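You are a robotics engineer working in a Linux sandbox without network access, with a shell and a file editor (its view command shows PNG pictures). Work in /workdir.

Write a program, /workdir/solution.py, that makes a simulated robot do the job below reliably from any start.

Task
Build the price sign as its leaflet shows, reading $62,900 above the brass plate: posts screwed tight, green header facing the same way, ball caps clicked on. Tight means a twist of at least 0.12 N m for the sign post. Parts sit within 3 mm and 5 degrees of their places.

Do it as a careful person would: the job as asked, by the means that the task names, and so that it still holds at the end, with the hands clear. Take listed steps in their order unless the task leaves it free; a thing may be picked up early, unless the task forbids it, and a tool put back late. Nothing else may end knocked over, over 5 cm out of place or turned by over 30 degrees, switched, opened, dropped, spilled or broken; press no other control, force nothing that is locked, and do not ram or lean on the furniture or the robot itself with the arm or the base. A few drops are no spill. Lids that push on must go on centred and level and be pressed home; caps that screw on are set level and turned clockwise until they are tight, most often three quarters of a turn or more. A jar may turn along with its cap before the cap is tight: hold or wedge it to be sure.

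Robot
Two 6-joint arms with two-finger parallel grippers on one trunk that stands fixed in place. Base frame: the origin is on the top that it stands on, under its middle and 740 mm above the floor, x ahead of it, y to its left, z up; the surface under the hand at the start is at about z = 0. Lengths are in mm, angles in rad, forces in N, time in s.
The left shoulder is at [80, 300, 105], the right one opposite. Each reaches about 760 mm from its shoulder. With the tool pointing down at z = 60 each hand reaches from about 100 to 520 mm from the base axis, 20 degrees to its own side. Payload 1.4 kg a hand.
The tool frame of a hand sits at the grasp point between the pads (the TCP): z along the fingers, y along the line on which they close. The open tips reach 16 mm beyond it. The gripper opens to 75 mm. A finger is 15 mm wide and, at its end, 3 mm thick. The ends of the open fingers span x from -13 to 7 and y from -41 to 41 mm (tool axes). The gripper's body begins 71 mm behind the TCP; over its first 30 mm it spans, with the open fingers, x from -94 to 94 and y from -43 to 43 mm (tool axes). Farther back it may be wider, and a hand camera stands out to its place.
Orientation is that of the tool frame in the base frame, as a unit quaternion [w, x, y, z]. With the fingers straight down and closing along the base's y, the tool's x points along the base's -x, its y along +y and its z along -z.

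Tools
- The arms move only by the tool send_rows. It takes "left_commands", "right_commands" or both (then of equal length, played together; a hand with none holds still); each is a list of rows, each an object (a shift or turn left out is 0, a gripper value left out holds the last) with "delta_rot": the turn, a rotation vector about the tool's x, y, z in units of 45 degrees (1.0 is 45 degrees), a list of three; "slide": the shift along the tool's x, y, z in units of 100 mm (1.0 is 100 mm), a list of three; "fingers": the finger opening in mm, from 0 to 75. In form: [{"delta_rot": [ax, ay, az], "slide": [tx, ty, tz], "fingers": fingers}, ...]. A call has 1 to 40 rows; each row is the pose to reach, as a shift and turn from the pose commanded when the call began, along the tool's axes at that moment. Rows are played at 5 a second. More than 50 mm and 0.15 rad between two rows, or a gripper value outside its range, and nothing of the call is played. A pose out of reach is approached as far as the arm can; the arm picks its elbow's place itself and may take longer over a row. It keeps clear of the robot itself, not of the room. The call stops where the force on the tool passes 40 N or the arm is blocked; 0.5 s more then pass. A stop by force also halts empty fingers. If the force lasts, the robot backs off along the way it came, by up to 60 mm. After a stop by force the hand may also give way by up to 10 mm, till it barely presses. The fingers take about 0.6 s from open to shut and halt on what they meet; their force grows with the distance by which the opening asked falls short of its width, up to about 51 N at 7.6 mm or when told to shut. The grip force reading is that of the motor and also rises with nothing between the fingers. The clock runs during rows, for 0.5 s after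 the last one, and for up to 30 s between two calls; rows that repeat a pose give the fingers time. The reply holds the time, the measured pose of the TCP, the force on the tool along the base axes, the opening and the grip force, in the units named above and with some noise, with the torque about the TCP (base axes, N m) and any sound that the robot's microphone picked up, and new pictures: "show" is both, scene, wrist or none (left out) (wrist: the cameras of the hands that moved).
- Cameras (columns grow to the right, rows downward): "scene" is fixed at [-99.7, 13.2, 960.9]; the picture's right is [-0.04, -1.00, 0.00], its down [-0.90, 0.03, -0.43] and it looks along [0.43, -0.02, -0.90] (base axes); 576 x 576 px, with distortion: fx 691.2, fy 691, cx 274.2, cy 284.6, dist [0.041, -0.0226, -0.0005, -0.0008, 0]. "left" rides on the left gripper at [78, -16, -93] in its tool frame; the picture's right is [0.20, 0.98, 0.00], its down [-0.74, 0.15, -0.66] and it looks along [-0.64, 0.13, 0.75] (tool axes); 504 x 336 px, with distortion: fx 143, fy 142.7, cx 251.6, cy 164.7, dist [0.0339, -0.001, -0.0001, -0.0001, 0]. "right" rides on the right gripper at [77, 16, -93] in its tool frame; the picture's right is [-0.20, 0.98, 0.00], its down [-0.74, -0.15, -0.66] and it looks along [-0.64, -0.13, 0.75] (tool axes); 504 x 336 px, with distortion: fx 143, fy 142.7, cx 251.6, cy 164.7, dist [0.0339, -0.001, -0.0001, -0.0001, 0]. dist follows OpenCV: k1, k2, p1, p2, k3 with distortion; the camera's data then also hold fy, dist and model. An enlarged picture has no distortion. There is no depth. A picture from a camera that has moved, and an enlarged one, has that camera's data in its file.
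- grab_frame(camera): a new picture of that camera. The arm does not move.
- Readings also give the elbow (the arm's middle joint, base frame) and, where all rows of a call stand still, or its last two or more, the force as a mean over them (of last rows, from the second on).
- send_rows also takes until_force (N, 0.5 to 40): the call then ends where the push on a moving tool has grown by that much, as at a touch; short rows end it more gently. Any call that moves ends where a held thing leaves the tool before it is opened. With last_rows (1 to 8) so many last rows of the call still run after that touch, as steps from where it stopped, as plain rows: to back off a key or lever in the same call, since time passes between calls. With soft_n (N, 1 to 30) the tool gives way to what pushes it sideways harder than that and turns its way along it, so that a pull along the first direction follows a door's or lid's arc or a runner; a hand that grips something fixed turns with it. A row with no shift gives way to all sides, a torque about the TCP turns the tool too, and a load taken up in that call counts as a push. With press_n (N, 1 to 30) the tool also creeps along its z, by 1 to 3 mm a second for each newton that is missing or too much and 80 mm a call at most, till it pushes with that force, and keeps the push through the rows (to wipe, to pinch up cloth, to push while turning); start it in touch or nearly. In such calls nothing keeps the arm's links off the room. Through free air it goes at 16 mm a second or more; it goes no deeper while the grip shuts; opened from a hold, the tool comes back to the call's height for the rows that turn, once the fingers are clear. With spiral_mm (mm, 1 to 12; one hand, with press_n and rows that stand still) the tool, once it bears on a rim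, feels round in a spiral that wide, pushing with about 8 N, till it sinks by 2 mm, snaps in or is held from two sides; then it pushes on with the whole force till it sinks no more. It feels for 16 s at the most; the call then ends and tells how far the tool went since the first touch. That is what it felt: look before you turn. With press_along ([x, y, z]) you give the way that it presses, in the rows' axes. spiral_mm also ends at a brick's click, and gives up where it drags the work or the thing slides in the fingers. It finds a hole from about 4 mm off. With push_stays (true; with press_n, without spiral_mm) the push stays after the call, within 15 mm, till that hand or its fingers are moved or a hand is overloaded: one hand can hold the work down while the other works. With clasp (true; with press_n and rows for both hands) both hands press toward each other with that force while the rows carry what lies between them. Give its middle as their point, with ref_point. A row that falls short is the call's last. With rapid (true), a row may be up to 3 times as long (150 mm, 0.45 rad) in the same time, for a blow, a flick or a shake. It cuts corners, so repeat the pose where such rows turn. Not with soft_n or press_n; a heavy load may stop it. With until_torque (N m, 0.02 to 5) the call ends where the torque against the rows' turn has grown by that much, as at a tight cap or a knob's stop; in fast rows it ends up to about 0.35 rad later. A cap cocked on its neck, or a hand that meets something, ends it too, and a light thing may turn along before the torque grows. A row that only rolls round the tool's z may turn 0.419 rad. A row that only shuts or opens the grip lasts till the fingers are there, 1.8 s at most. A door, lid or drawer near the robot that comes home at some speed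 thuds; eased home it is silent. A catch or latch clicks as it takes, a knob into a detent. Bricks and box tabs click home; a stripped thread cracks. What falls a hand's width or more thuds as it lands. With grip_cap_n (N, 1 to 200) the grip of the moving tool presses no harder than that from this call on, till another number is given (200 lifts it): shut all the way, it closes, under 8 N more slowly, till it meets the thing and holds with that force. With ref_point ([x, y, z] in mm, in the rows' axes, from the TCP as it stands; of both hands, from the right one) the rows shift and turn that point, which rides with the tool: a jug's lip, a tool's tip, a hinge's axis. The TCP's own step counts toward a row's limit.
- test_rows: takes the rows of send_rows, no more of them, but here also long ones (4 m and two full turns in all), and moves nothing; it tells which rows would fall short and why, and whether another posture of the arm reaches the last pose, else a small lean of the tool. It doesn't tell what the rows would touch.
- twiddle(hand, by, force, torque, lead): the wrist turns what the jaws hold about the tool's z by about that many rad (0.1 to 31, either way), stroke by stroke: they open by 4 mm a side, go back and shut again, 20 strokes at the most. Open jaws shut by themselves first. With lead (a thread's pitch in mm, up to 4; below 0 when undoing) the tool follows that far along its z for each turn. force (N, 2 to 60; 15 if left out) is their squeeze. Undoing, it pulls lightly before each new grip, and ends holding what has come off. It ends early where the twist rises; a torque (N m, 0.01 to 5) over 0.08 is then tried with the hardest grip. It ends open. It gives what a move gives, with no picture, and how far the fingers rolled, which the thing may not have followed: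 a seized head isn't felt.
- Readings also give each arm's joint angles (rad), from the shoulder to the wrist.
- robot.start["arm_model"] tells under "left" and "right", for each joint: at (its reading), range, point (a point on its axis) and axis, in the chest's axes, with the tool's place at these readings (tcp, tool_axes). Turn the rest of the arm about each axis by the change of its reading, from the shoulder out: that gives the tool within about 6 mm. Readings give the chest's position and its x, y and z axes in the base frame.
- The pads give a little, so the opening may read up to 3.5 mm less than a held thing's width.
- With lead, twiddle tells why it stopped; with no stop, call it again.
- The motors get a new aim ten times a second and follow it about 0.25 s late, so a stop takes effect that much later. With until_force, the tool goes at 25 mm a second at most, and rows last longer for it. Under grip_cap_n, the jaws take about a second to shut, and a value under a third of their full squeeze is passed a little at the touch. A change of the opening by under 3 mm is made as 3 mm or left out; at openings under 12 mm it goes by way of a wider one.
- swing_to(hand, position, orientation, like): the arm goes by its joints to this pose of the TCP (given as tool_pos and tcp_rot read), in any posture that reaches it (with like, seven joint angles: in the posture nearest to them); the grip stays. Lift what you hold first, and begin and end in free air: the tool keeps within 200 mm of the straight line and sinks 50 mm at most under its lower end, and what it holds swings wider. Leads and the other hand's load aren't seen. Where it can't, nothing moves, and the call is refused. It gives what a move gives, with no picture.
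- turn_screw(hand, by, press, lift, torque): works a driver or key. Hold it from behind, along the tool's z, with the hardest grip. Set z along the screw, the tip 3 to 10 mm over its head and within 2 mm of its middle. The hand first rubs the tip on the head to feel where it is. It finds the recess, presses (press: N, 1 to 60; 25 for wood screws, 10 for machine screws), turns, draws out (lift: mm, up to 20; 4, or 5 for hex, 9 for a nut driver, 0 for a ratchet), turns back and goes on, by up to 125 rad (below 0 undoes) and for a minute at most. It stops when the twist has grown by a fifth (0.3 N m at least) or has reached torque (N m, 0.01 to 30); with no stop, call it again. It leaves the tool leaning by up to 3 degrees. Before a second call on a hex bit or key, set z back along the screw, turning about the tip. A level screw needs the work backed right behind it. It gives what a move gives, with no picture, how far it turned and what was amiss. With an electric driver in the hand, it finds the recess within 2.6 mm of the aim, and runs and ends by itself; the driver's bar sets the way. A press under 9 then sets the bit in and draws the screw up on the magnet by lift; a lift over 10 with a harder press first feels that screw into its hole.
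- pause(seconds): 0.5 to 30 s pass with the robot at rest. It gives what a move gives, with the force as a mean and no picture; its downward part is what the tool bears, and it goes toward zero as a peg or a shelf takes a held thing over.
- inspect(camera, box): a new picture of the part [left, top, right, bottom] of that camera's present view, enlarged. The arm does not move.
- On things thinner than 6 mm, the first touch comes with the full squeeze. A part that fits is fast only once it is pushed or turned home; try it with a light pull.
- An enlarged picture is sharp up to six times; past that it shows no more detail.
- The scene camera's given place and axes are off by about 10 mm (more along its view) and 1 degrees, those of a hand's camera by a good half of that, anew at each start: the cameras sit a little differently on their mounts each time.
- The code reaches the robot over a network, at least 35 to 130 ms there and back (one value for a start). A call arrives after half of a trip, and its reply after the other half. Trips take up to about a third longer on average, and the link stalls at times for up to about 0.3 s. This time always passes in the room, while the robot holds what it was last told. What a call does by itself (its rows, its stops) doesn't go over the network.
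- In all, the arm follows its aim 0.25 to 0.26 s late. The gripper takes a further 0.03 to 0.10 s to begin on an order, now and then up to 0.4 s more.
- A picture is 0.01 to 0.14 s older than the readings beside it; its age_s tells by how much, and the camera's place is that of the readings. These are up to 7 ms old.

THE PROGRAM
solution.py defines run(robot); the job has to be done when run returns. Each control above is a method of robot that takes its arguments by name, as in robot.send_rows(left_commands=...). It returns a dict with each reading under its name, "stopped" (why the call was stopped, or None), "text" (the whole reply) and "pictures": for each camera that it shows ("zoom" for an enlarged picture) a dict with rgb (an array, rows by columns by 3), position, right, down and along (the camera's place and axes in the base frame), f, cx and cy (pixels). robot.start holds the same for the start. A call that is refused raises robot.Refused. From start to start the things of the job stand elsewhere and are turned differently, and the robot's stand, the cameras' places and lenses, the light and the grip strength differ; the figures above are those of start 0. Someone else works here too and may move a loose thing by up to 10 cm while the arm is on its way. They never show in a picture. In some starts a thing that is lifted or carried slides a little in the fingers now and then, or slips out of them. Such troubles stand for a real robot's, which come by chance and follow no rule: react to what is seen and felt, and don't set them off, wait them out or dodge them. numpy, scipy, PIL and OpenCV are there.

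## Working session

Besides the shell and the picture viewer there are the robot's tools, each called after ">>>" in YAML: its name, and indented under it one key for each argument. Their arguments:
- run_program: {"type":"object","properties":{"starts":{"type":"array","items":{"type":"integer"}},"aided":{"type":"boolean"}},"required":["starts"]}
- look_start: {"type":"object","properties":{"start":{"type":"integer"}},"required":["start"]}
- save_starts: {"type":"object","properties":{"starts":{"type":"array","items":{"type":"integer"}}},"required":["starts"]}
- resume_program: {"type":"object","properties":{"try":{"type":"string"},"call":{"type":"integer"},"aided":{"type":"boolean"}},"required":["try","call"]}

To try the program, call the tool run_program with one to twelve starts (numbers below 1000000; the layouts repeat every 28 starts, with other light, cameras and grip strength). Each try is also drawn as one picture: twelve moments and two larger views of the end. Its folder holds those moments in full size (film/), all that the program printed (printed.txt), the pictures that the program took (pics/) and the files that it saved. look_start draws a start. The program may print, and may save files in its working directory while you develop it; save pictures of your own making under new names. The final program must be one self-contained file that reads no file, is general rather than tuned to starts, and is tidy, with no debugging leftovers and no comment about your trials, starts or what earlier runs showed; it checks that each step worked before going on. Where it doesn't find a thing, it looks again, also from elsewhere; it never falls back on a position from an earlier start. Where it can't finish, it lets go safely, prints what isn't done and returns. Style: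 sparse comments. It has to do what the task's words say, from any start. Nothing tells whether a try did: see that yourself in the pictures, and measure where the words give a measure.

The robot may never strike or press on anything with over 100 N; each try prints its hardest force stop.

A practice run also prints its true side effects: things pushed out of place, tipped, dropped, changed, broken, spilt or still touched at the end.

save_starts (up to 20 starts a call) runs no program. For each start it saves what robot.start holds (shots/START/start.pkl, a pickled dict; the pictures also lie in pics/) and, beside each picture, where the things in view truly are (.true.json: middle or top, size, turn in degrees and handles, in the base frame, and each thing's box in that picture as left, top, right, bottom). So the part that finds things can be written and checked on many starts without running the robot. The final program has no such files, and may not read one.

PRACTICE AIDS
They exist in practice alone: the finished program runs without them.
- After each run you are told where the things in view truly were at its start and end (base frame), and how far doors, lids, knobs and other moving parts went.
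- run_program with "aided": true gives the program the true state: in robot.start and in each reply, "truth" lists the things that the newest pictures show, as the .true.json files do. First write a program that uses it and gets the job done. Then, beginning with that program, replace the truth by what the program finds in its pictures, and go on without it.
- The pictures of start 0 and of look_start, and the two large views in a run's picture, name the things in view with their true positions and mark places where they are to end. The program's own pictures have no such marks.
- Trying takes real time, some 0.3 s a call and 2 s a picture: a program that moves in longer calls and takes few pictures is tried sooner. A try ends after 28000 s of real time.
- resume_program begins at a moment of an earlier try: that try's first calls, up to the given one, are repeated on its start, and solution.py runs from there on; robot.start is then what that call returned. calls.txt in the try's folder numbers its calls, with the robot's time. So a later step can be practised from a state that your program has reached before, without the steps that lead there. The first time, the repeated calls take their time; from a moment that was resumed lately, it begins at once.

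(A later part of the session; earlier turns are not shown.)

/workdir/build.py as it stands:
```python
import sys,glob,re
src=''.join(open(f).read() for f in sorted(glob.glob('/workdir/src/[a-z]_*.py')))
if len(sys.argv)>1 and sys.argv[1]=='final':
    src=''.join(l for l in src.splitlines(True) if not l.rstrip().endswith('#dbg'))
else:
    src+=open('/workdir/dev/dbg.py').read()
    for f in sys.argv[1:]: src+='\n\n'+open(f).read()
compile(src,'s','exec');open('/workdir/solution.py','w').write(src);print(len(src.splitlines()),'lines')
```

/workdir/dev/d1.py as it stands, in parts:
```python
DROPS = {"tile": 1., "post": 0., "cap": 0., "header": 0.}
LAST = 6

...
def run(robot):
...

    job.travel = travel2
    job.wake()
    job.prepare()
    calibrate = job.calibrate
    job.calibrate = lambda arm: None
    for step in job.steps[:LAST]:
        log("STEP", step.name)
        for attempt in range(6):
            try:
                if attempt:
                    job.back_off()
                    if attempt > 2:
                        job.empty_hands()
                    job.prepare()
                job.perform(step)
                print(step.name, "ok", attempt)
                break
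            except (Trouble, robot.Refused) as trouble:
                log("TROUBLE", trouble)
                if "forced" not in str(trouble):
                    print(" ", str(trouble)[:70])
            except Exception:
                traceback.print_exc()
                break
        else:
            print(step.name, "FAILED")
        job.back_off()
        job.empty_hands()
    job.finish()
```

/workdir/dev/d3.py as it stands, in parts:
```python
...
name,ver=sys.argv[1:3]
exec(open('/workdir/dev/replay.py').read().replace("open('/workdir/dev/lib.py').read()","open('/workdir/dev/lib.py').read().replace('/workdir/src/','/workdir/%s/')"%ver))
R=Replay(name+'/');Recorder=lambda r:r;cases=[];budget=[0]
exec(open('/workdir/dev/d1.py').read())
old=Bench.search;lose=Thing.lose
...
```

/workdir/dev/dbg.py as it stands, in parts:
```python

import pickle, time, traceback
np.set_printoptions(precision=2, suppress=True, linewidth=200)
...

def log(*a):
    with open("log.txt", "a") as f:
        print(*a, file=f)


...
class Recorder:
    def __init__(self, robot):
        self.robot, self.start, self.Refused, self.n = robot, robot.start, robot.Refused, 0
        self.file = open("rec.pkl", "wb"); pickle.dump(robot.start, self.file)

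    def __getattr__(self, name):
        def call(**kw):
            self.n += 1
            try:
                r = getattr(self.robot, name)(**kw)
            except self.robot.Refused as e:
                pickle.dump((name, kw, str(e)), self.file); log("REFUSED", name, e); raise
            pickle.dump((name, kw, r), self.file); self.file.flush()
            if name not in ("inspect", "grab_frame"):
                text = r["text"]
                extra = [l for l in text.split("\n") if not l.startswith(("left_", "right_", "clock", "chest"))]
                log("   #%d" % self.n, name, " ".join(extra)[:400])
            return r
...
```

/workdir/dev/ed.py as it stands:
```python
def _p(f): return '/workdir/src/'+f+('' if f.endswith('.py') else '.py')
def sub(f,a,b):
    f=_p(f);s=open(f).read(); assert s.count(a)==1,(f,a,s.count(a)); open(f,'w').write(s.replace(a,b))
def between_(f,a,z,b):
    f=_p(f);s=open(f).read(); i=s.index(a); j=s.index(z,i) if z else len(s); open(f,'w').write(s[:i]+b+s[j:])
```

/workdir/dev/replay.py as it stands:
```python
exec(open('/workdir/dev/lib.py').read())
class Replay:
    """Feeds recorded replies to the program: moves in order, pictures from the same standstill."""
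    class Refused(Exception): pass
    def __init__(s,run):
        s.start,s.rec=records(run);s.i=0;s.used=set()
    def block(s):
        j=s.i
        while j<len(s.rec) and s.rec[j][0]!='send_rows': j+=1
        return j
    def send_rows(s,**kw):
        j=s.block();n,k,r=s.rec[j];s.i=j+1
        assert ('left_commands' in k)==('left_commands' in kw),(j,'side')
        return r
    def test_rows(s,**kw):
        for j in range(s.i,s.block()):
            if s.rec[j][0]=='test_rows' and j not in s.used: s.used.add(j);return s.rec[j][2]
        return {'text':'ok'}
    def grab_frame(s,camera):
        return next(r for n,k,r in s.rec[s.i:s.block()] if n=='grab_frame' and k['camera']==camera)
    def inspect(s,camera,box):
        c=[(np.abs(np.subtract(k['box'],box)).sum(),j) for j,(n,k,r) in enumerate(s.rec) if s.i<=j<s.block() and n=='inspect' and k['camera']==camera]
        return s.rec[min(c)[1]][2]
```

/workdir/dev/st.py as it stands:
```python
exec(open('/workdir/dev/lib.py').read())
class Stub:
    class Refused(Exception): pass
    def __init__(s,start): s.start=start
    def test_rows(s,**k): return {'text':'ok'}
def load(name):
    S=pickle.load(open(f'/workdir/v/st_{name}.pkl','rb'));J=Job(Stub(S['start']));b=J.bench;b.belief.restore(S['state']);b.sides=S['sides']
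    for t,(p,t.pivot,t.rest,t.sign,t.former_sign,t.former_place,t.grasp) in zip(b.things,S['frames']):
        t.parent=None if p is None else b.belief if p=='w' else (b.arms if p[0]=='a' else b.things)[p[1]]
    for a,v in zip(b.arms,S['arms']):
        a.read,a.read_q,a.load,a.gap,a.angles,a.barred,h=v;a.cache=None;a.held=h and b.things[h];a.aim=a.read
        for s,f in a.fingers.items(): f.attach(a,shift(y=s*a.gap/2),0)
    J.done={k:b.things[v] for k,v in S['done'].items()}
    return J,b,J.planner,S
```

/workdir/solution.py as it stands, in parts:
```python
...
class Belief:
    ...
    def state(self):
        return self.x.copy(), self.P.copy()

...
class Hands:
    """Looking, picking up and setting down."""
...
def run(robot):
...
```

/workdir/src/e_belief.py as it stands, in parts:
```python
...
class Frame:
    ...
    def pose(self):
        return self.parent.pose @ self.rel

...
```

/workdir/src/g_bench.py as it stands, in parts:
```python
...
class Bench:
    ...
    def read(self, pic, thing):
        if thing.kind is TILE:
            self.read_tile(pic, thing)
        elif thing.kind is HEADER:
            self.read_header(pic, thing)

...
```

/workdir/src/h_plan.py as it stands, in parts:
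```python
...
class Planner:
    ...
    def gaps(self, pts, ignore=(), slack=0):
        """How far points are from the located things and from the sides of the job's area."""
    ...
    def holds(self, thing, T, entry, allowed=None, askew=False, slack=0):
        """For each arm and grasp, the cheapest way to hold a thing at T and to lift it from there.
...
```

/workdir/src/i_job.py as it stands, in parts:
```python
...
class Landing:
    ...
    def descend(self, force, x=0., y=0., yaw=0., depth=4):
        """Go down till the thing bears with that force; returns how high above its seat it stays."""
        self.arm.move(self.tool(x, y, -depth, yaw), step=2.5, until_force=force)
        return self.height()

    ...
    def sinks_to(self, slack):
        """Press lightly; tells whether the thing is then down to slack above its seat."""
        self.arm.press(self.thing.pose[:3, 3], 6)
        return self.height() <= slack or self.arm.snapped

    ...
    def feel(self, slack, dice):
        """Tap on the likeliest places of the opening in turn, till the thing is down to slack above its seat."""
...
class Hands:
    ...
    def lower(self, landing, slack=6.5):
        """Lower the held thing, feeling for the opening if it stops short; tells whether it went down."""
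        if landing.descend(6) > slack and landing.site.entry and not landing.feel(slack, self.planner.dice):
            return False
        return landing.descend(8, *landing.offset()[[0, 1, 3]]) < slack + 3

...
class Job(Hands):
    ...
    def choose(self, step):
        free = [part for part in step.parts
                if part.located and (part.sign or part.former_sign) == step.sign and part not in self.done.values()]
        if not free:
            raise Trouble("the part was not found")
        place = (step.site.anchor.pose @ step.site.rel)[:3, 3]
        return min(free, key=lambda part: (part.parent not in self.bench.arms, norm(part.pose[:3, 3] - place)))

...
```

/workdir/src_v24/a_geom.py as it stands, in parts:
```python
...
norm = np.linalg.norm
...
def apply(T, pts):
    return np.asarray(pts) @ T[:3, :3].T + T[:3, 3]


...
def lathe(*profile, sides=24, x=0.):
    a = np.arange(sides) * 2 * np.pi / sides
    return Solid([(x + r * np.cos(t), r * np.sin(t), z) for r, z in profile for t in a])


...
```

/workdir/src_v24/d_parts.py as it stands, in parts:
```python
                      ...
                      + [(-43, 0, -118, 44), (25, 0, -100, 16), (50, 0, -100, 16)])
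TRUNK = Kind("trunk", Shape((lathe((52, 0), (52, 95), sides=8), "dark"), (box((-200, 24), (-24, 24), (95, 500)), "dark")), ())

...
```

```bash
cd /workdir && cat > /tmp/e.py <<'E'
exec(open('/workdir/dev/ed.py').read())
sub('d_parts',"lathe((52, 0), (52, 95), sides=8)","lathe((52, 0), (52, 115), sides=8)")
sub('i_job','''        if landing.descend(6) > slack and landing.site.entry and not landing.feel(slack, self.planner.dice):
            return False
''','''        if not landing.site.entry:
            return landing.sinks_to(np.inf)
        if landing.descend(6) > slack and not landing.feel(slack, self.planner.dice):
            return False
''')
E
python3 /tmp/e.py; python3 - <<'E'
s=open('/workdir/dev/d1.py').read()
s=s.replace('DROPS = {"tile": 1., "post": 0., "cap": 0., "header": 0.}\nLAST = 6','DROPS = {"tile": .6, "post": .7, "cap": .7, "header": 1.}\nLAST = 11')
s=s.replace('''range(6):
            try''','''range(4):
            try''').replace('''                print(step.name, "ok", attempt)
''','''                print(step.name, "ok", attempt) if attempt else None
''').replace('''            print(step.name, "FAILED")
''','''            print(step.name, "FAILED")
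            log("FAILED")
            if "tile" not in step.name:
                break
''').replace('if attempt > 2','if attempt > 1')
open('/workdir/dev/d1.py','w').write(s)
E
python3 build.py dev/d1.py
```

```text
2356 lines
```

>>> run_program:
  starts: [142,145,150,153,157,163]
  aided: true

```text
start 142: the program ran to its end; ended at 1070 s after 916 calls; force stops 0; side effects: none; picture: runs/025_start142/film.png
truly, at the start (base frame, mm): sign plinth middle [239.0, 18.0, 19.0], turned -98.0 degrees; zero tile middle [354.0, 169.0, 38.0], turned -89.0 degrees; nine tile middle [355.0, 117.0, 38.0], turned -89.0 degrees; dollar tile middle [357.0, 13.0, 38.0], turned -89.0 degrees; two tile middle [358.0, -39.0, 38.0], turned -89.0 degrees; zero tile middle [359.0, -91.0, 38.0], turned -89.0 degrees; six tile middle [360.0, -195.0, 38.0], turned -89.0 degrees; sign header middle [449.0, 58.0, 40.0], turned -90.0 degrees; sign post middle [223.0, 240.0, 47.0], turned -114.0 degrees; sign post middle [353.0, -306.0, 47.0], turned -65.0 degrees; ball cap middle [482.0, 341.0, 12.0], turned -4.0 degrees; ball cap middle [235.0, -221.0, 12.0], turned -139.0 degrees; three tile middle [359.0, -143.0, 38.0], turned -89.0 degrees; light bulb middle [420.0, 462.0, 38.0], turned -90.0 degrees; light bulb middle [420.0, 510.0, 38.0], turned -90.0 degrees; bulb block middle [420.0, 510.0, 9.0], turned -90.0 degrees
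truly, at the end (base frame, mm): sign plinth middle [251.0, 16.0, 19.0], turned -100.0 degrees; zero tile middle [310.0, 24.0, 18.0], turned 170.0 degrees; nine tile middle [246.0, -7.0, 45.0], turned -99.0 degrees; dollar tile middle [269.0, 132.0, 45.0], turned -99.0 degrees; two tile middle [307.0, -24.0, 5.0], turned -180.0 degrees; zero tile middle [239.0, -54.0, 45.0], turned -100.0 degrees; six tile middle [262.0, 86.0, 45.0], turned -100.0 degrees; sign header middle [451.0, 26.0, 11.0], turned -92.0 degrees; sign post middle [278.0, 176.0, 73.0], turned -121.0 degrees; sign post middle [224.0, -144.0, 73.0], turned -16.0 degrees; ball cap middle [482.0, 341.0, 12.0], turned -4.0 degrees; ball cap middle [127.0, -43.0, 12.0], turned -21.0 degrees; reflector middle [285.0, 485.0, 20.0], turned -90.0 degrees; light bulb middle [420.0, 462.0, 38.0], turned -90.0 degrees; bulb block middle [420.0, 510.0, 9.0], turned -90.0 degrees
  no way was found to bring the tile to its place
  no way was found to bring the tile to its place
  no way was found to bring the tile to its place
tile 3 FAILED
tile 4 ok 1
  no way was found to bring the tile to its place
  no way was found to bring the tile to its place
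  no way was found to bring the tile to its place
tile 6 FAILED
  the header is not where it was
  the fingers did not close on the header
  the fingers did not close on the header
header FAILED

start 145: the program ran to its end; ended at 1379 s after 993 calls; force stops 0; side effects: none; picture: runs/025_start145/film.png
truly, at the start (base frame, mm): sign plinth middle [277.0, -9.0, 19.0], turned -92.0 degrees; zero tile middle [374.0, 194.0, 38.0], turned -91.0 degrees; nine tile middle [372.0, 142.0, 38.0], turned -91.0 degrees; dollar tile middle [370.0, 38.0, 38.0], turned -91.0 degrees; two tile middle [368.0, -14.0, 38.0], turned -91.0 degrees; zero tile middle [367.0, -66.0, 38.0], turned -91.0 degrees; six tile middle [364.0, -170.0, 38.0], turned -91.0 degrees; sign header middle [456.0, 31.0, 40.0], turned -87.0 degrees; sign post middle [228.0, 234.0, 47.0], turned -55.0 degrees; sign post middle [400.0, -253.0, 47.0], turned -69.0 degrees; ball cap middle [67.0, 69.0, 12.0], turned 108.0 degrees; ball cap middle [150.0, -10.0, 12.0], turned -26.0 degrees; light bulb middle [420.0, 462.0, 38.0], turned -90.0 degrees; three tile middle [366.0, -118.0, 38.0], turned -91.0 degrees; five tile middle [371.0, 90.0, 38.0], turned -91.0 degrees; light bulb middle [420.0, 510.0, 38.0], turned -90.0 degrees
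truly, at the end (base frame, mm): sign plinth middle [278.0, -9.0, 19.0], turned -92.0 degrees; zero tile middle [273.0, -126.0, 45.0], turned -92.0 degrees; nine tile middle [276.0, -33.0, 45.0], turned -92.0 degrees; dollar tile middle [281.0, 109.0, 45.0], turned -92.0 degrees; two tile middle [278.0, 14.0, 45.0], turned -92.0 degrees; zero tile middle [274.0, -80.0, 45.0], turned -92.0 degrees; six tile middle [279.0, 62.0, 45.0], turned -92.0 degrees; sign header middle [484.0, 15.0, 23.0], turned -88.0 degrees; sign post middle [284.0, 153.0, 73.0], turned -61.0 degrees; sign post middle [272.0, -171.0, 73.0], turned -96.0 degrees; ball cap middle [67.0, 69.0, 12.0], turned 108.0 degrees; ball cap middle [150.0, -10.0, 12.0], turned -26.0 degrees; reflector middle [285.0, 485.0, 20.0], turned -90.0 degrees; light bulb middle [420.0, 462.0, 38.0], turned -90.0 degrees; bulb block middle [420.0, 510.0, 9.0], turned -90.0 degrees
tile 2 ok 1
tile 4 ok 1
tile 5 ok 1
  the part was not found
  the part was not found
  the part was not found
header FAILED

start 150: the program ran to its end; ended at 1277 s after 1081 calls; force stops 0; side effects: none; picture: runs/025_start150/film.png
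truly, at the start (base frame, mm): sign plinth middle [251.0, 39.0, 19.0], turned -90.0 degrees; zero tile middle [394.0, 174.0, 38.0], turned -97.0 degrees; nine tile middle [388.0, 123.0, 38.0], turned -97.0 degrees; dollar tile middle [375.0, 20.0, 38.0], turned -97.0 degrees; two tile middle [369.0, -32.0, 38.0], turned -97.0 degrees; zero tile middle [363.0, -84.0, 38.0], turned -97.0 degrees; six tile middle [350.0, -187.0, 38.0], turned -97.0 degrees; sign header middle [459.0, 40.0, 40.0], turned 89.0 degrees; sign post middle [362.0, 253.0, 47.0], turned -121.0 degrees; sign post middle [301.0, -310.0, 47.0], turned -58.0 degrees; ball cap middle [127.0, 63.0, 12.0], turned 92.0 degrees; ball cap middle [483.0, -292.0, 12.0], turned -117.0 degrees; light bulb middle [420.0, 462.0, 38.0], turned -90.0 degrees; three tile middle [356.0, -135.0, 38.0], turned -97.0 degrees; light bulb middle [420.0, 510.0, 38.0], turned -90.0 degrees; five tile middle [382.0, 71.0, 38.0], turned -97.0 degrees
truly, at the end (base frame, mm): sign plinth middle [254.0, 39.0, 19.0], turned -91.0 degrees; zero tile middle [394.0, 174.0, 38.0], turned -97.0 degrees; nine tile middle [310.0, -3.0, 5.0], turned -1.0 degrees; dollar tile middle [255.0, 157.0, 45.0], turned -91.0 degrees; two tile middle [117.0, -61.0, 33.0], turned -150.0 degrees; zero tile middle [193.0, -20.0, 5.0], turned 179.0 degrees; six tile middle [255.0, 110.0, 45.0], turned -91.0 degrees; sign header middle [459.0, 40.0, 40.0], turned 89.0 degrees; sign post middle [257.0, 201.0, 73.0], turned -151.0 degrees; sign post middle [420.0, -318.0, 11.0], turned -73.0 degrees; ball cap middle [127.0, 63.0, 12.0], turned 92.0 degrees; ball cap middle [483.0, -292.0, 12.0], turned -117.0 degrees; reflector middle [285.0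, 485.0, 20.0], turned -90.0 degrees; light bulb middle [420.0, 558.0, 38.0], turned -90.0 degrees; light bulb middle [420.0, 510.0, 38.0], turned -90.0 degrees; light bulb middle [420.0, 462.0, 38.0], turned -90.0 degrees
  the tile slipped from the fingers
  the right arm was stopped: stopped in row 11 (right hand): the held th
tile 1 ok 3
tile 2 ok 1
  no way was found to bring the tile to its place
  no way was found to bring the tile to its place
  no way was found to bring the tile to its place
tile 3 FAILED
  the fingers did not close on the tile
  the right arm was stopped: stopped in row 1 (right hand): the held thi
  the tile could not be read
tile 4 FAILED
  no way was found to bring the tile to its place
  no way was found to bring the tile to its place
  no way was found to bring the tile to its place
tile 5 FAILED
  no way was found to bring the tile to its place
  no way was found to bring the tile to its place
  no way was found to bring the tile to its place
  no way was found to bring the tile to its place
tile 6 FAILED
  no way was found to bring the post to its place
  no way was found to bring the post to its place
  no way was found to bring the post to its place
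right post FAILED

start 153: the program ran to its end; ended at 2410 s after 2180 calls; force stops 0; side effects: none; picture: runs/025_start153/film.png
truly, at the start (base frame, mm): sign plinth middle [221.0, 40.0, 19.0], turned -94.0 degrees; zero tile middle [320.0, 199.0, 38.0], turned -90.0 degrees; nine tile middle [320.0, 147.0, 38.0], turned -90.0 degrees; dollar tile middle [321.0, 43.0, 38.0], turned -90.0 degrees; two tile middle [321.0, -9.0, 38.0], turned -90.0 degrees; zero tile middle [321.0, -61.0, 38.0], turned -90.0 degrees; six tile middle [322.0, -165.0, 38.0], turned -90.0 degrees; sign header middle [390.0, 151.0, 40.0], turned 93.0 degrees; sign post middle [230.0, 298.0, 47.0], turned -77.0 degrees; sign post middle [335.0, -234.0, 47.0], turned -128.0 degrees; ball cap middle [97.0, 66.0, 12.0], turned -94.0 degrees; ball cap middle [48.0, -140.0, 12.0], turned 63.0 degrees; light bulb middle [370.0, 462.0, 38.0], turned -90.0 degrees; three tile middle [322.0, -113.0, 38.0], turned -90.0 degrees; light bulb middle [370.0, 510.0, 38.0], turned -90.0 degrees; five tile middle [321.0, 95.0, 38.0], turned -90.0 degrees
truly, at the end (base frame, mm): sign plinth middle [221.0, 40.0, 19.0], turned -94.0 degrees; zero tile middle [213.0, -77.0, 45.0], turned -93.0 degrees; nine tile middle [219.0, 17.0, 45.0], turned -94.0 degrees; dollar tile middle [88.0, 149.0, 5.0], turned 90.0 degrees; two tile middle [321.0, -9.0, 38.0], turned -90.0 degrees; zero tile middle [216.0, -30.0, 45.0], turned -94.0 degrees; six tile middle [302.0, 4.0, 37.0], turned -143.0 degrees; sign header middle [390.0, 151.0, 40.0], turned 93.0 degrees; sign post middle [302.0, 269.0, 11.0], turned -92.0 degrees; sign post middle [335.0, -234.0, 47.0], turned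 -128.0 degrees; ball cap middle [97.0, 66.0, 12.0], turned -94.0 degrees; ball cap middle [48.0, -140.0, 12.0], turned 63.0 degrees; lamp pan middle [255.0, 710.0, 15.0], turned -90.0 degrees; light bulb middle [370.0, 558.0, 38.0], turned -90.0 degrees; reflector middle [235.0, 485.0, 20.0], turned -90.0 degrees; light bulb middle [370.0, 510.0, 38.0], turned -90.0 degrees
  no way was found to bring the tile to its place
  no way was found to bring the tile to its place
  no way was found to bring the tile to its place
tile 1 FAILED
  no way was found to bring the tile to its place
  no way was found to bring the tile to its place
  no way was found to bring the tile to its place
tile 2 FAILED
  no way was found to bring the tile to its place
  no way was found to bring the tile to its place
  no way was found to bring the tile to its place
  no way was found to bring the tile to its place
tile 3 FAILED
tile 4 ok 1
  no way was found to bring the post to its place
  no way was found to bring the post to its place
  no way was found to bring the post to its place
left post FAILED

start 157: the program ran to its end; ended at 788 s after 606 calls; force stops 0; side effects: none; picture: runs/025_start157/film.png
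truly, at the start (base frame, mm): sign plinth middle [253.0, 124.0, 19.0], turned -99.0 degrees; zero tile middle [368.0, 207.0, 38.0], turned -92.0 degrees; nine tile middle [367.0, 155.0, 38.0], turned -92.0 degrees; dollar tile middle [364.0, 51.0, 38.0], turned -92.0 degrees; two tile middle [362.0, -1.0, 38.0], turned -92.0 degrees; zero tile middle [361.0, -53.0, 38.0], turned -92.0 degrees; six tile middle [358.0, -156.0, 38.0], turned -92.0 degrees; sign header middle [434.0, 16.0, 40.0], turned 88.0 degrees; sign post middle [354.0, 313.0, 47.0], turned -61.0 degrees; sign post middle [293.0, -185.0, 47.0], turned -92.0 degrees; ball cap middle [473.0, 310.0, 12.0], turned -165.0 degrees; ball cap middle [341.0, -270.0, 12.0], turned 17.0 degrees; light bulb middle [420.0, 462.0, 38.0], turned -90.0 degrees; five tile middle [365.0, 103.0, 38.0], turned -92.0 degrees; three tile middle [359.0, -104.0, 38.0], turned -92.0 degrees; light bulb middle [420.0, 510.0, 38.0], turned -90.0 degrees
truly, at the end (base frame, mm): sign plinth middle [253.0, 124.0, 19.0], turned -99.0 degrees; zero tile middle [234.0, 8.0, 45.0], turned -99.0 degrees; nine tile middle [248.0, 101.0, 45.0], turned -98.0 degrees; dollar tile middle [269.0, 241.0, 45.0], turned -98.0 degrees; two tile middle [255.0, 148.0, 45.0], turned -98.0 degrees; zero tile middle [242.0, 54.0, 45.0], turned -99.0 degrees; six tile middle [477.0, -103.0, 18.0], turned 92.0 degrees; sign header middle [433.0, 16.0, 40.0], turned 88.0 degrees; sign post middle [335.0, 244.0, 20.0], turned 136.0 degrees; sign post middle [293.0, -185.0, 47.0], turned -92.0 degrees; ball cap middle [473.0, 310.0, 12.0], turned -165.0 degrees; ball cap middle [341.0, -270.0, 12.0], turned 17.0 degrees; lamp pan middle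 [305.0, 710.0, 15.0], turned -90.0 degrees; reflector middle [285.0, 485.0, 20.0], turned -90.0 degrees; light bulb middle [420.0, 462.0, 38.0], turned -90.0 degrees; bulb block middle [420.0, 510.0, 9.0], turned -90.0 degrees
  no way was found to bring the tile to its place
  no way was found to bring the tile to its place
  no way was found to bring the tile to its place
tile 2 FAILED
  the tile slipped from the fingers
  the right arm fell short
tile 3 ok 3
  no way was found to bring the post to its place
  no way was found to bring the post to its place
  no way was found to bring the post to its place
left post FAILED

start 163: the program ran to its end; ended at 991 s after 786 calls; force stops 0; side effects: none; picture: runs/025_start163/film.png
truly, at the start (base frame, mm): sign plinth middle [219.0, 41.0, 19.0], turned 91.0 degrees; zero tile middle [342.0, 220.0, 38.0], turned -91.0 degrees; nine tile middle [341.0, 168.0, 38.0], turned -91.0 degrees; dollar tile middle [340.0, 65.0, 38.0], turned -91.0 degrees; two tile middle [339.0, 13.0, 38.0], turned -91.0 degrees; zero tile middle [338.0, -39.0, 38.0], turned -91.0 degrees; six tile middle [336.0, -143.0, 38.0], turned -91.0 degrees; sign header middle [445.0, -166.0, 40.0], turned -83.0 degrees; sign post middle [418.0, 272.0, 47.0], turned -70.0 degrees; sign post middle [231.0, -192.0, 47.0], turned -77.0 degrees; ball cap middle [416.0, 54.0, 12.0], turned 143.0 degrees; ball cap middle [324.0, -229.0, 12.0], turned 178.0 degrees; light bulb middle [420.0, 462.0, 38.0], turned -90.0 degrees; five tile middle [341.0, 117.0, 38.0], turned -91.0 degrees; light bulb middle [420.0, 510.0, 38.0], turned -90.0 degrees; three tile middle [337.0, -91.0, 38.0], turned -91.0 degrees
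truly, at the end (base frame, mm): sign plinth middle [219.0, 41.0, 19.0], turned 91.0 degrees; zero tile middle [345.0, 220.0, 38.0], turned -91.0 degrees; nine tile middle [219.0, 65.0, 45.0], turned 91.0 degrees; dollar tile middle [287.0, -3.0, 5.0], turned 169.0 degrees; two tile middle [345.0, 12.0, 38.0], turned -91.0 degrees; zero tile middle [144.0, 30.0, 5.0], turned -59.0 degrees; six tile middle [221.0, -29.0, 45.0], turned 91.0 degrees; sign header middle [445.0, -166.0, 40.0], turned -83.0 degrees; sign post middle [418.0, 272.0, 47.0], turned -70.0 degrees; sign post middle [274.0, -132.0, 11.0], turned -30.0 degrees; ball cap middle [416.0, 54.0, 12.0], turned 143.0 degrees; ball cap middle [324.0, -229.0, 12.0], turned 178.0 degrees; lamp pan middle [305.0, 710.0, 15.0], turned -90.0 degrees; reflector middle [285.0, 485.0, 20.0], turned -90.0 degrees; light bulb middle [420.0, 510.0, 38.0], turned -90.0 degrees; light bulb middle [420.0, 462.0, 38.0], turned -90.0 degrees
  no way was found to bring the tile to its place
  no way was found to bring the tile to its place
  no way was found to bring the tile to its place
tile 1 FAILED
  the tile is not where it was
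  no way was found to bring the tile to its place
  the tile could not be read
  no way was found to bring the tile to its place
tile 3 FAILED
tile 4 ok 1
  the tile is not where it was
  the tile is not where it was
  no way was found to bring the tile to its place
tile 5 FAILED
  no way was found to bring the tile to its place
  no way was found to bring the tile to its place
  no way was found to bring the tile to its place
  no way was found to bring the tile to its place
tile 6 FAILED
  no way was found to bring the post to its place
  no way was found to bring the post to its place
  no way was found to bring the post to its place
left post FAILED
```

```bash
cd /workdir && python3 - <<'E'
s=open('/workdir/dev/dbg.py').read()
s=s.replace('''def log(*a):
    with open("log.txt", "a") as f:
        print(*a, file=f)
''','''_JOB, _REC, _TR = [], [], [0]
_init = Hands.__init__
def _keep(self, robot):
    _init(self, robot); _JOB.append(self)
Hands.__init__ = _keep


def dump(name):
    J = _JOB[-1]; b = J.bench
    nm = lambda p: None if p is None else 'w' if p is b.belief else ('a', b.arms.index(p)) if p in b.arms else ('t', b.things.index(p))
    S = dict(start=b.robot.start, state=b.belief.state(), sides=b.sides, i=_REC and _REC[-1].n, truth=_REC and _REC[-1].truth,
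             done={k: b.things.index(v) for k, v in J.done.items()},
             frames=[(nm(t.parent), t.pivot, t.rest, t.sign, t.former_sign, t.former_place, t.grasp) for t in b.things],
             arms=[(a.read, a.read_q, a.load, a.gap, a.angles, a.barred, a.held and b.things.index(a.held)) for a in b.arms])
    pickle.dump(S, open(name, "wb"))


def log(*a):
    if a and a[0] == "TROUBLE":
        _TR[0] += 1; a = (*a, "#%d" % _TR[0])
        dump("st%d.pkl" % _TR[0])
    with open("log.txt", "a") as f:
        print(*a, file=f)
''').replace('''robot.Refused, 0
''','''robot.Refused, 0
        self.truth = None; _REC.append(self)
''').replace('''            pickle.dump((name, kw, r), self.file); self.file.flush()
''','''            pickle.dump((name, kw, r), self.file); self.file.flush(); self.truth = r.get("truth") or self.truth
''')
open('/workdir/dev/dbg.py','w').write(s)
E
cat > dev/stop.py <<'E'
# replays a run with its own solution.py and dumps the state at each TROUBLE into its folder
import sys,re,pickle,glob,os
RUN=sys.argv[1]
exec(open('/workdir/dev/replay.py').read())
src=open(f'/workdir/runs/{RUN}/solution.py').read();head,tail=src.split('import pickle, time, traceback')
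exec(head);exec(open('/workdir/dev/dbg.py').read());exec(tail[tail.index('DROPS ='):]) if 'DROPS =' in tail else 0
os.makedirs(f'/tmp/rp/{RUN}',exist_ok=True);os.chdir(f'/tmp/rp/{RUN}');snap=lambda *a:None
run(Replay(RUN+'/'))
os.system(f'cp st*.pkl /workdir/runs/{RUN}/; rm rec.pkl')
E
sed -i "s#S=pickle.load(open(f'/workdir/v/st_{name}.pkl','rb'))#S=pickle.load(open(f'/workdir/runs/{name}.pkl' if '/' in name else f'/workdir/v/st_{name}.pkl','rb'))#" dev/st.py
ls runs | grep 025 | xargs -P2 -I{} sh -c 'python3 dev/stop.py {} > /tmp/{}.out 2>&1' &
sleep 1; for r in runs/025_*; do echo $r; grep -E "PICK|PUT|TROUBLE|FAILED|STEP" $r/log.txt | sed -E 's/ None//; s/ +/ /g; s/TROUBLE no way.*/NOWAY/; s/TROUBLE.*forced.*/DROP/; s/PICK [a-z]+ //; s/PUT [a-z]+ /> /; s/right /R/; s/left /L/; s/TROUBLE //; s/\.[0-9]?//g' | cut -c1-60 | tr '\n' ';' | sed 's/STEP/\nSTEP/g' | grep DROP | cut -c1-420; done
```

```text
runs/025_start142
STEP tile 3;2 R6 [353 -37 5 ];> R[236 43 12];DROP;NOWAY;NOWAY;NOWAY;FAILED;
STEP tile 4;9 L0 [349 119 5 ];> L[229 -3 12];DROP;9 L14 [320 173 21 ];> L[120 90 21];9 R17 [120 90 21 ];> R[150 120 21];9 L10 [150 120 21 ];> L[348 119 5 ];9 L0 [348 119 5];> L[229 -3 12];
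STEP tile 6;0 L1 [347 171 5 ];> L[216 -96 12];DROP;NOWAY;NOWAY;NOWAY;FAILED;
STEP header;heading L3 [442 61 0 ];> L[244 16 95];DROP;heading L8 [419 29 0 ];the header is not where it was;heading L8 [419 29 0 ];the fingers did not close on the header;heading L8 [419 29 0 ];the fingers did not close on the header;FAILED;
runs/025_start145
STEP tile 2;6 R6 [ 359 -170 5 ];> R[272 60 12];DROP;6 R17 [ 239 -233 21 ];> R[180 120 21];6 L13 [179 119 21 ];> L[150 90 0];6 L0 [154 84 0 ];> L[274 61 12];
STEP tile 4;9 L1 [368 142 5 ];> L[271 -32 12];DROP;9 L45 [297 243 4 ];> L[ 180 -120 4];9 R37 [ 179 -119 4 ];> R[120 -90 0];9 R6 [120 -89 0 ];> R[271 -33 12];
STEP tile 5;0 R6 [363 -66 5 ];> R[270 -79 12];DROP;0 R17 [ 217 -242 21 ];> R[ 150 -120 21];0 R10 [ 149 -120 21 ];> R[ 300 -270 0];0 R5 [ 299 -271 0 ];> R[270 -79 12];
STEP header;heading L3 [451 31 0 ];> L[273 -9 95];DROP;the part was not found;the part was not found;the part was not found;FAILED;
runs/025_start150
STEP tile 1;$ L1 [375 20 5];> L[248 157 12];DROP;> L[374 20 5 ];the tile slipped from the fingers;$ R42 [297 18 3];> R[ 120 -150 4];the Rarm was stopped: stopped in row 11 (right hand): the he;$ R22 [ 124 -168 4 ];> R[150 -60 0];$ L0 [149 -60 0 ];> L[248 158 12];
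STEP tile 2;6 R6 [ 350 -185 5 ];> R[248 111 12];DROP;6 R50 [ 296 -171 11];> R[ 150 -120 4];6 L45 [ 148 -119 4 ];> L[ 150 -150 4];6 L45 [ 149 -148 4 ];> L[150 -90 4];6 R29 [148 -91 4 ];> R[120 -60 0];6 L0 [119 -61 0 ];> L[250 111 12];
STEP tile 3;2 R6 [370 -30 5];> R[250 64 12];DROP;NOWAY;NOWAY;NOWAY;FAILED;
STEP tile 4;9 L0 [388 124 5];> L[250 17 12];DROP;L43 [245 7 42];the fingers did not close on the tile;L51 [272 73 30 ];> L[120 -90 4];L43 [ 152 -147 4 ];> L[ 150 -150 4];R24 [ 150 -150 4 ];> R[120 -60 0];the Rarm was stopped: stopped in row 1 (right hand): the hel;R24 [ 148 -149 4 ];> R[120 -60 0];the tile could not be read;FAILED;
STEP tile 5;0 R5 [364 -82 5 ];> R[250 -29 12];DROP;NOWAY;NOWAY;NOWAY;FAILED;
STEP Rpost;R0 [ 302 -309 0 ];> R[ 250 -121 26];DROP;NOWAY;NOWAY;NOWAY;FAILED;
runs/025_start153
STEP tile 1;$ L0 [321 45 5];> L[226 159 12];DROP;$ L53 [277 35 11];> L[120 -60 4];$ L42 [120 -60 4];> L[120 150 4];$ R45 [119 150 4 ];> R[150 150 4];$ R45 [150 150 4 ];> R[120 150 4];$ R45 [120 150 4 ];> R[120 150 4];$ R45 [120 149 4 ];> R[120 150 4];$ R45 [119 150 4 ];> R[120 150 4];$ R45 [120 149 4 ];> R[120 150 4];$ R45 [119 150 4 ];> R[120 150 4];$ R45 [119 149 4 ];> R[120 150 4];$ R45 [119 149 4 ];> R[120 150 4]
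STEP tile 2;6 R6 [ 323 -163 5];> R[224 111 12];DROP;NOWAY;NOWAY;NOWAY;FAILED;
STEP tile 4;9 L0 [320 148 5 ];> L[219 17 12];DROP;L27 [264 47 30 ];> L[120 -30 0];9 R21 [123 -28 66 ];> R[ 420 -150 21];9 R14 [ 419 -150 21 ];> R[ 420 -120 21];9 R13 [ 420 -120 21 ];> R[ 210 -210 0];9 R5 [ 210 -211 0 ];> R[219 17 12];
STEP Lpost;L0 [228 300 0 ];> L[229 202 26];DROP;NOWAY;NOWAY;NOWAY;FAILED;
runs/025_start157
STEP tile 2;6 R8 [ 357 -158 5 ];> R[263 193 12];DROP;NOWAY;NOWAY;NOWAY;FAILED;
STEP tile 3;2 L1 [363 -0 5 ];> L[256 147 12];DROP;> L[364 51 5 ];the tile slipped from the fingers;2 L42 [316 31 20 ];> L[ 180 -150 4];2 R22 [ 179 -149 4 ];the Rarm fell short;2 L45 [ 180 -149 4 ];> L[ 210 -150 4];2 L37 [ 210 -149 4 ];> L[120 90 0];2 L1 [121 90 0 ];> L[257 145 12];
STEP Lpost;L0 [355 312 0 ];> L[277 281 26];DROP;NOWAY;NOWAY;NOWAY;FAILED;
runs/025_start163
STEP tile 1;$ L0 [336 67 5 ];> L[120 -60 0];DROP;NOWAY;NOWAY;NOWAY;FAILED;
STEP tile 4;9 L5 [336 172 5];> L[212 68 12];DROP;L43 [263 226 4 ];> L[ 120 -150 4];R24 [ 120 -149 4 ];> R[ 390 -270 0];9 R1 [ 389 -269 0 ];> R[213 67 12];
STEP tile 5;0 L5 [337 223 5];the tile is not where it was;0 L5 [338 223 4];the tile is not where it was;0 L1 [334 -36 5];> L[337 223 5 ];DROP;NOWAY;FAILED;
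STEP Lpost;R0 [ 228 -189 0 ];> R[ 217 -118 26];DROP;NOWAY;NOWAY;NOWAY;FAILED;
```

```bash
cd /workdir && sleep 420; cat /tmp/025_*.out | grep -vE "no way|FAILED|ok|not|slipped|stopped|short" | tail; ls runs/025_*/st*.pkl | cut -d/ -f2 | uniq -c; pgrep -f stop.py
```

```text
     13 025_start142
      7 025_start145
11375
11446
11447
11455
11456
```

```bash
cd /workdir && sleep 300; ls runs/025_*/st*.pkl | cut -d/ -f2 | uniq -c; cat /tmp/025_*.out | grep -vE "no way|FAILED|ok|not|slipped|stopped|short" | tail -5; cat > dev/r1.py <<'E'
# first state after each drop: where the loose thing is, and its holds
exec(open('/workdir/dev/st.py').read())
import os
def states(pat):
    for d in sorted(glob.glob(f'/workdir/runs/{pat}*')):
        run=os.path.basename(d);L=[l for l in open(d+'/log.txt') if l.startswith(('TROUBLE','STEP'))];n=0;prev=''
        for l in L:
            if l.startswith('STEP'): step=l[5:].strip();prev='';continue
            n+=1
            if 'no way' in l and 'no way' not in prev and os.path.exists(f'{d}/st{n}.pkl'):
                J,b,P,S=load(f'{run}/st{n}');st=next(s for s in J.steps if s.name==step)
                yield f'{run[-3:]}/{n}',J,b,P,S,st,J.choose(st)
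            prev=l
if __name__=='__main__':
  for name,J,b,P,S,st,t in states(sys.argv[1]):
    c=apply(t.pose,t.shape.centre);tr=min((x for x in S['truth'] if t.name in x['name']),key=lambda x:norm(c-x['centre']))
    H=P.holds(t,t.pose,0 if t.parent is b.belief else 12,askew=True)
    print(name,t.name,'held' if t.parent in b.arms else '',c.round(),t.pose[2,:3].round(1),'true',tr['centre'],tr['tilt'],'gap',P.gaps(apply(t.pose,t.shape.skin),[t]).min().round(),[(a.name[0],k) for a,k in H][:8],flush=True)
E
python3 dev/r1.py 025
```

```text
     13 025_start142
      7 025_start145
     24 025_start150
142/2 tile  [297. -16.   4.] [-0.  1. -0.] true [302.0, -18.0, 5.0] 90 gap 3.0 []
142/7 tile  [303.  28.  16.] [-0.1 -1.  -0.1] true [309.0, 26.0, 18.0] 92 gap 6.0 []
150/6 tile  [284.  41.  21.] [1. 0. 0.] true [274.0, 40.0, 47.0] 90 gap -7.0 []
150/14 tile  [195. -18.   4.] [0. 1. 0.] true [193.0, -20.0, 5.0] 90 gap 2.0 []
150/17 tile  [195. -18.   4.] [0. 1. 0.] true [193.0, -20.0, 5.0] 90 gap 2.0 []
150/22 post  [ 421. -316.   11.] [-1.  0.  0.] true [420.0, -318.0, 11.0] 90 gap 2.0 [('r', 3)]
```

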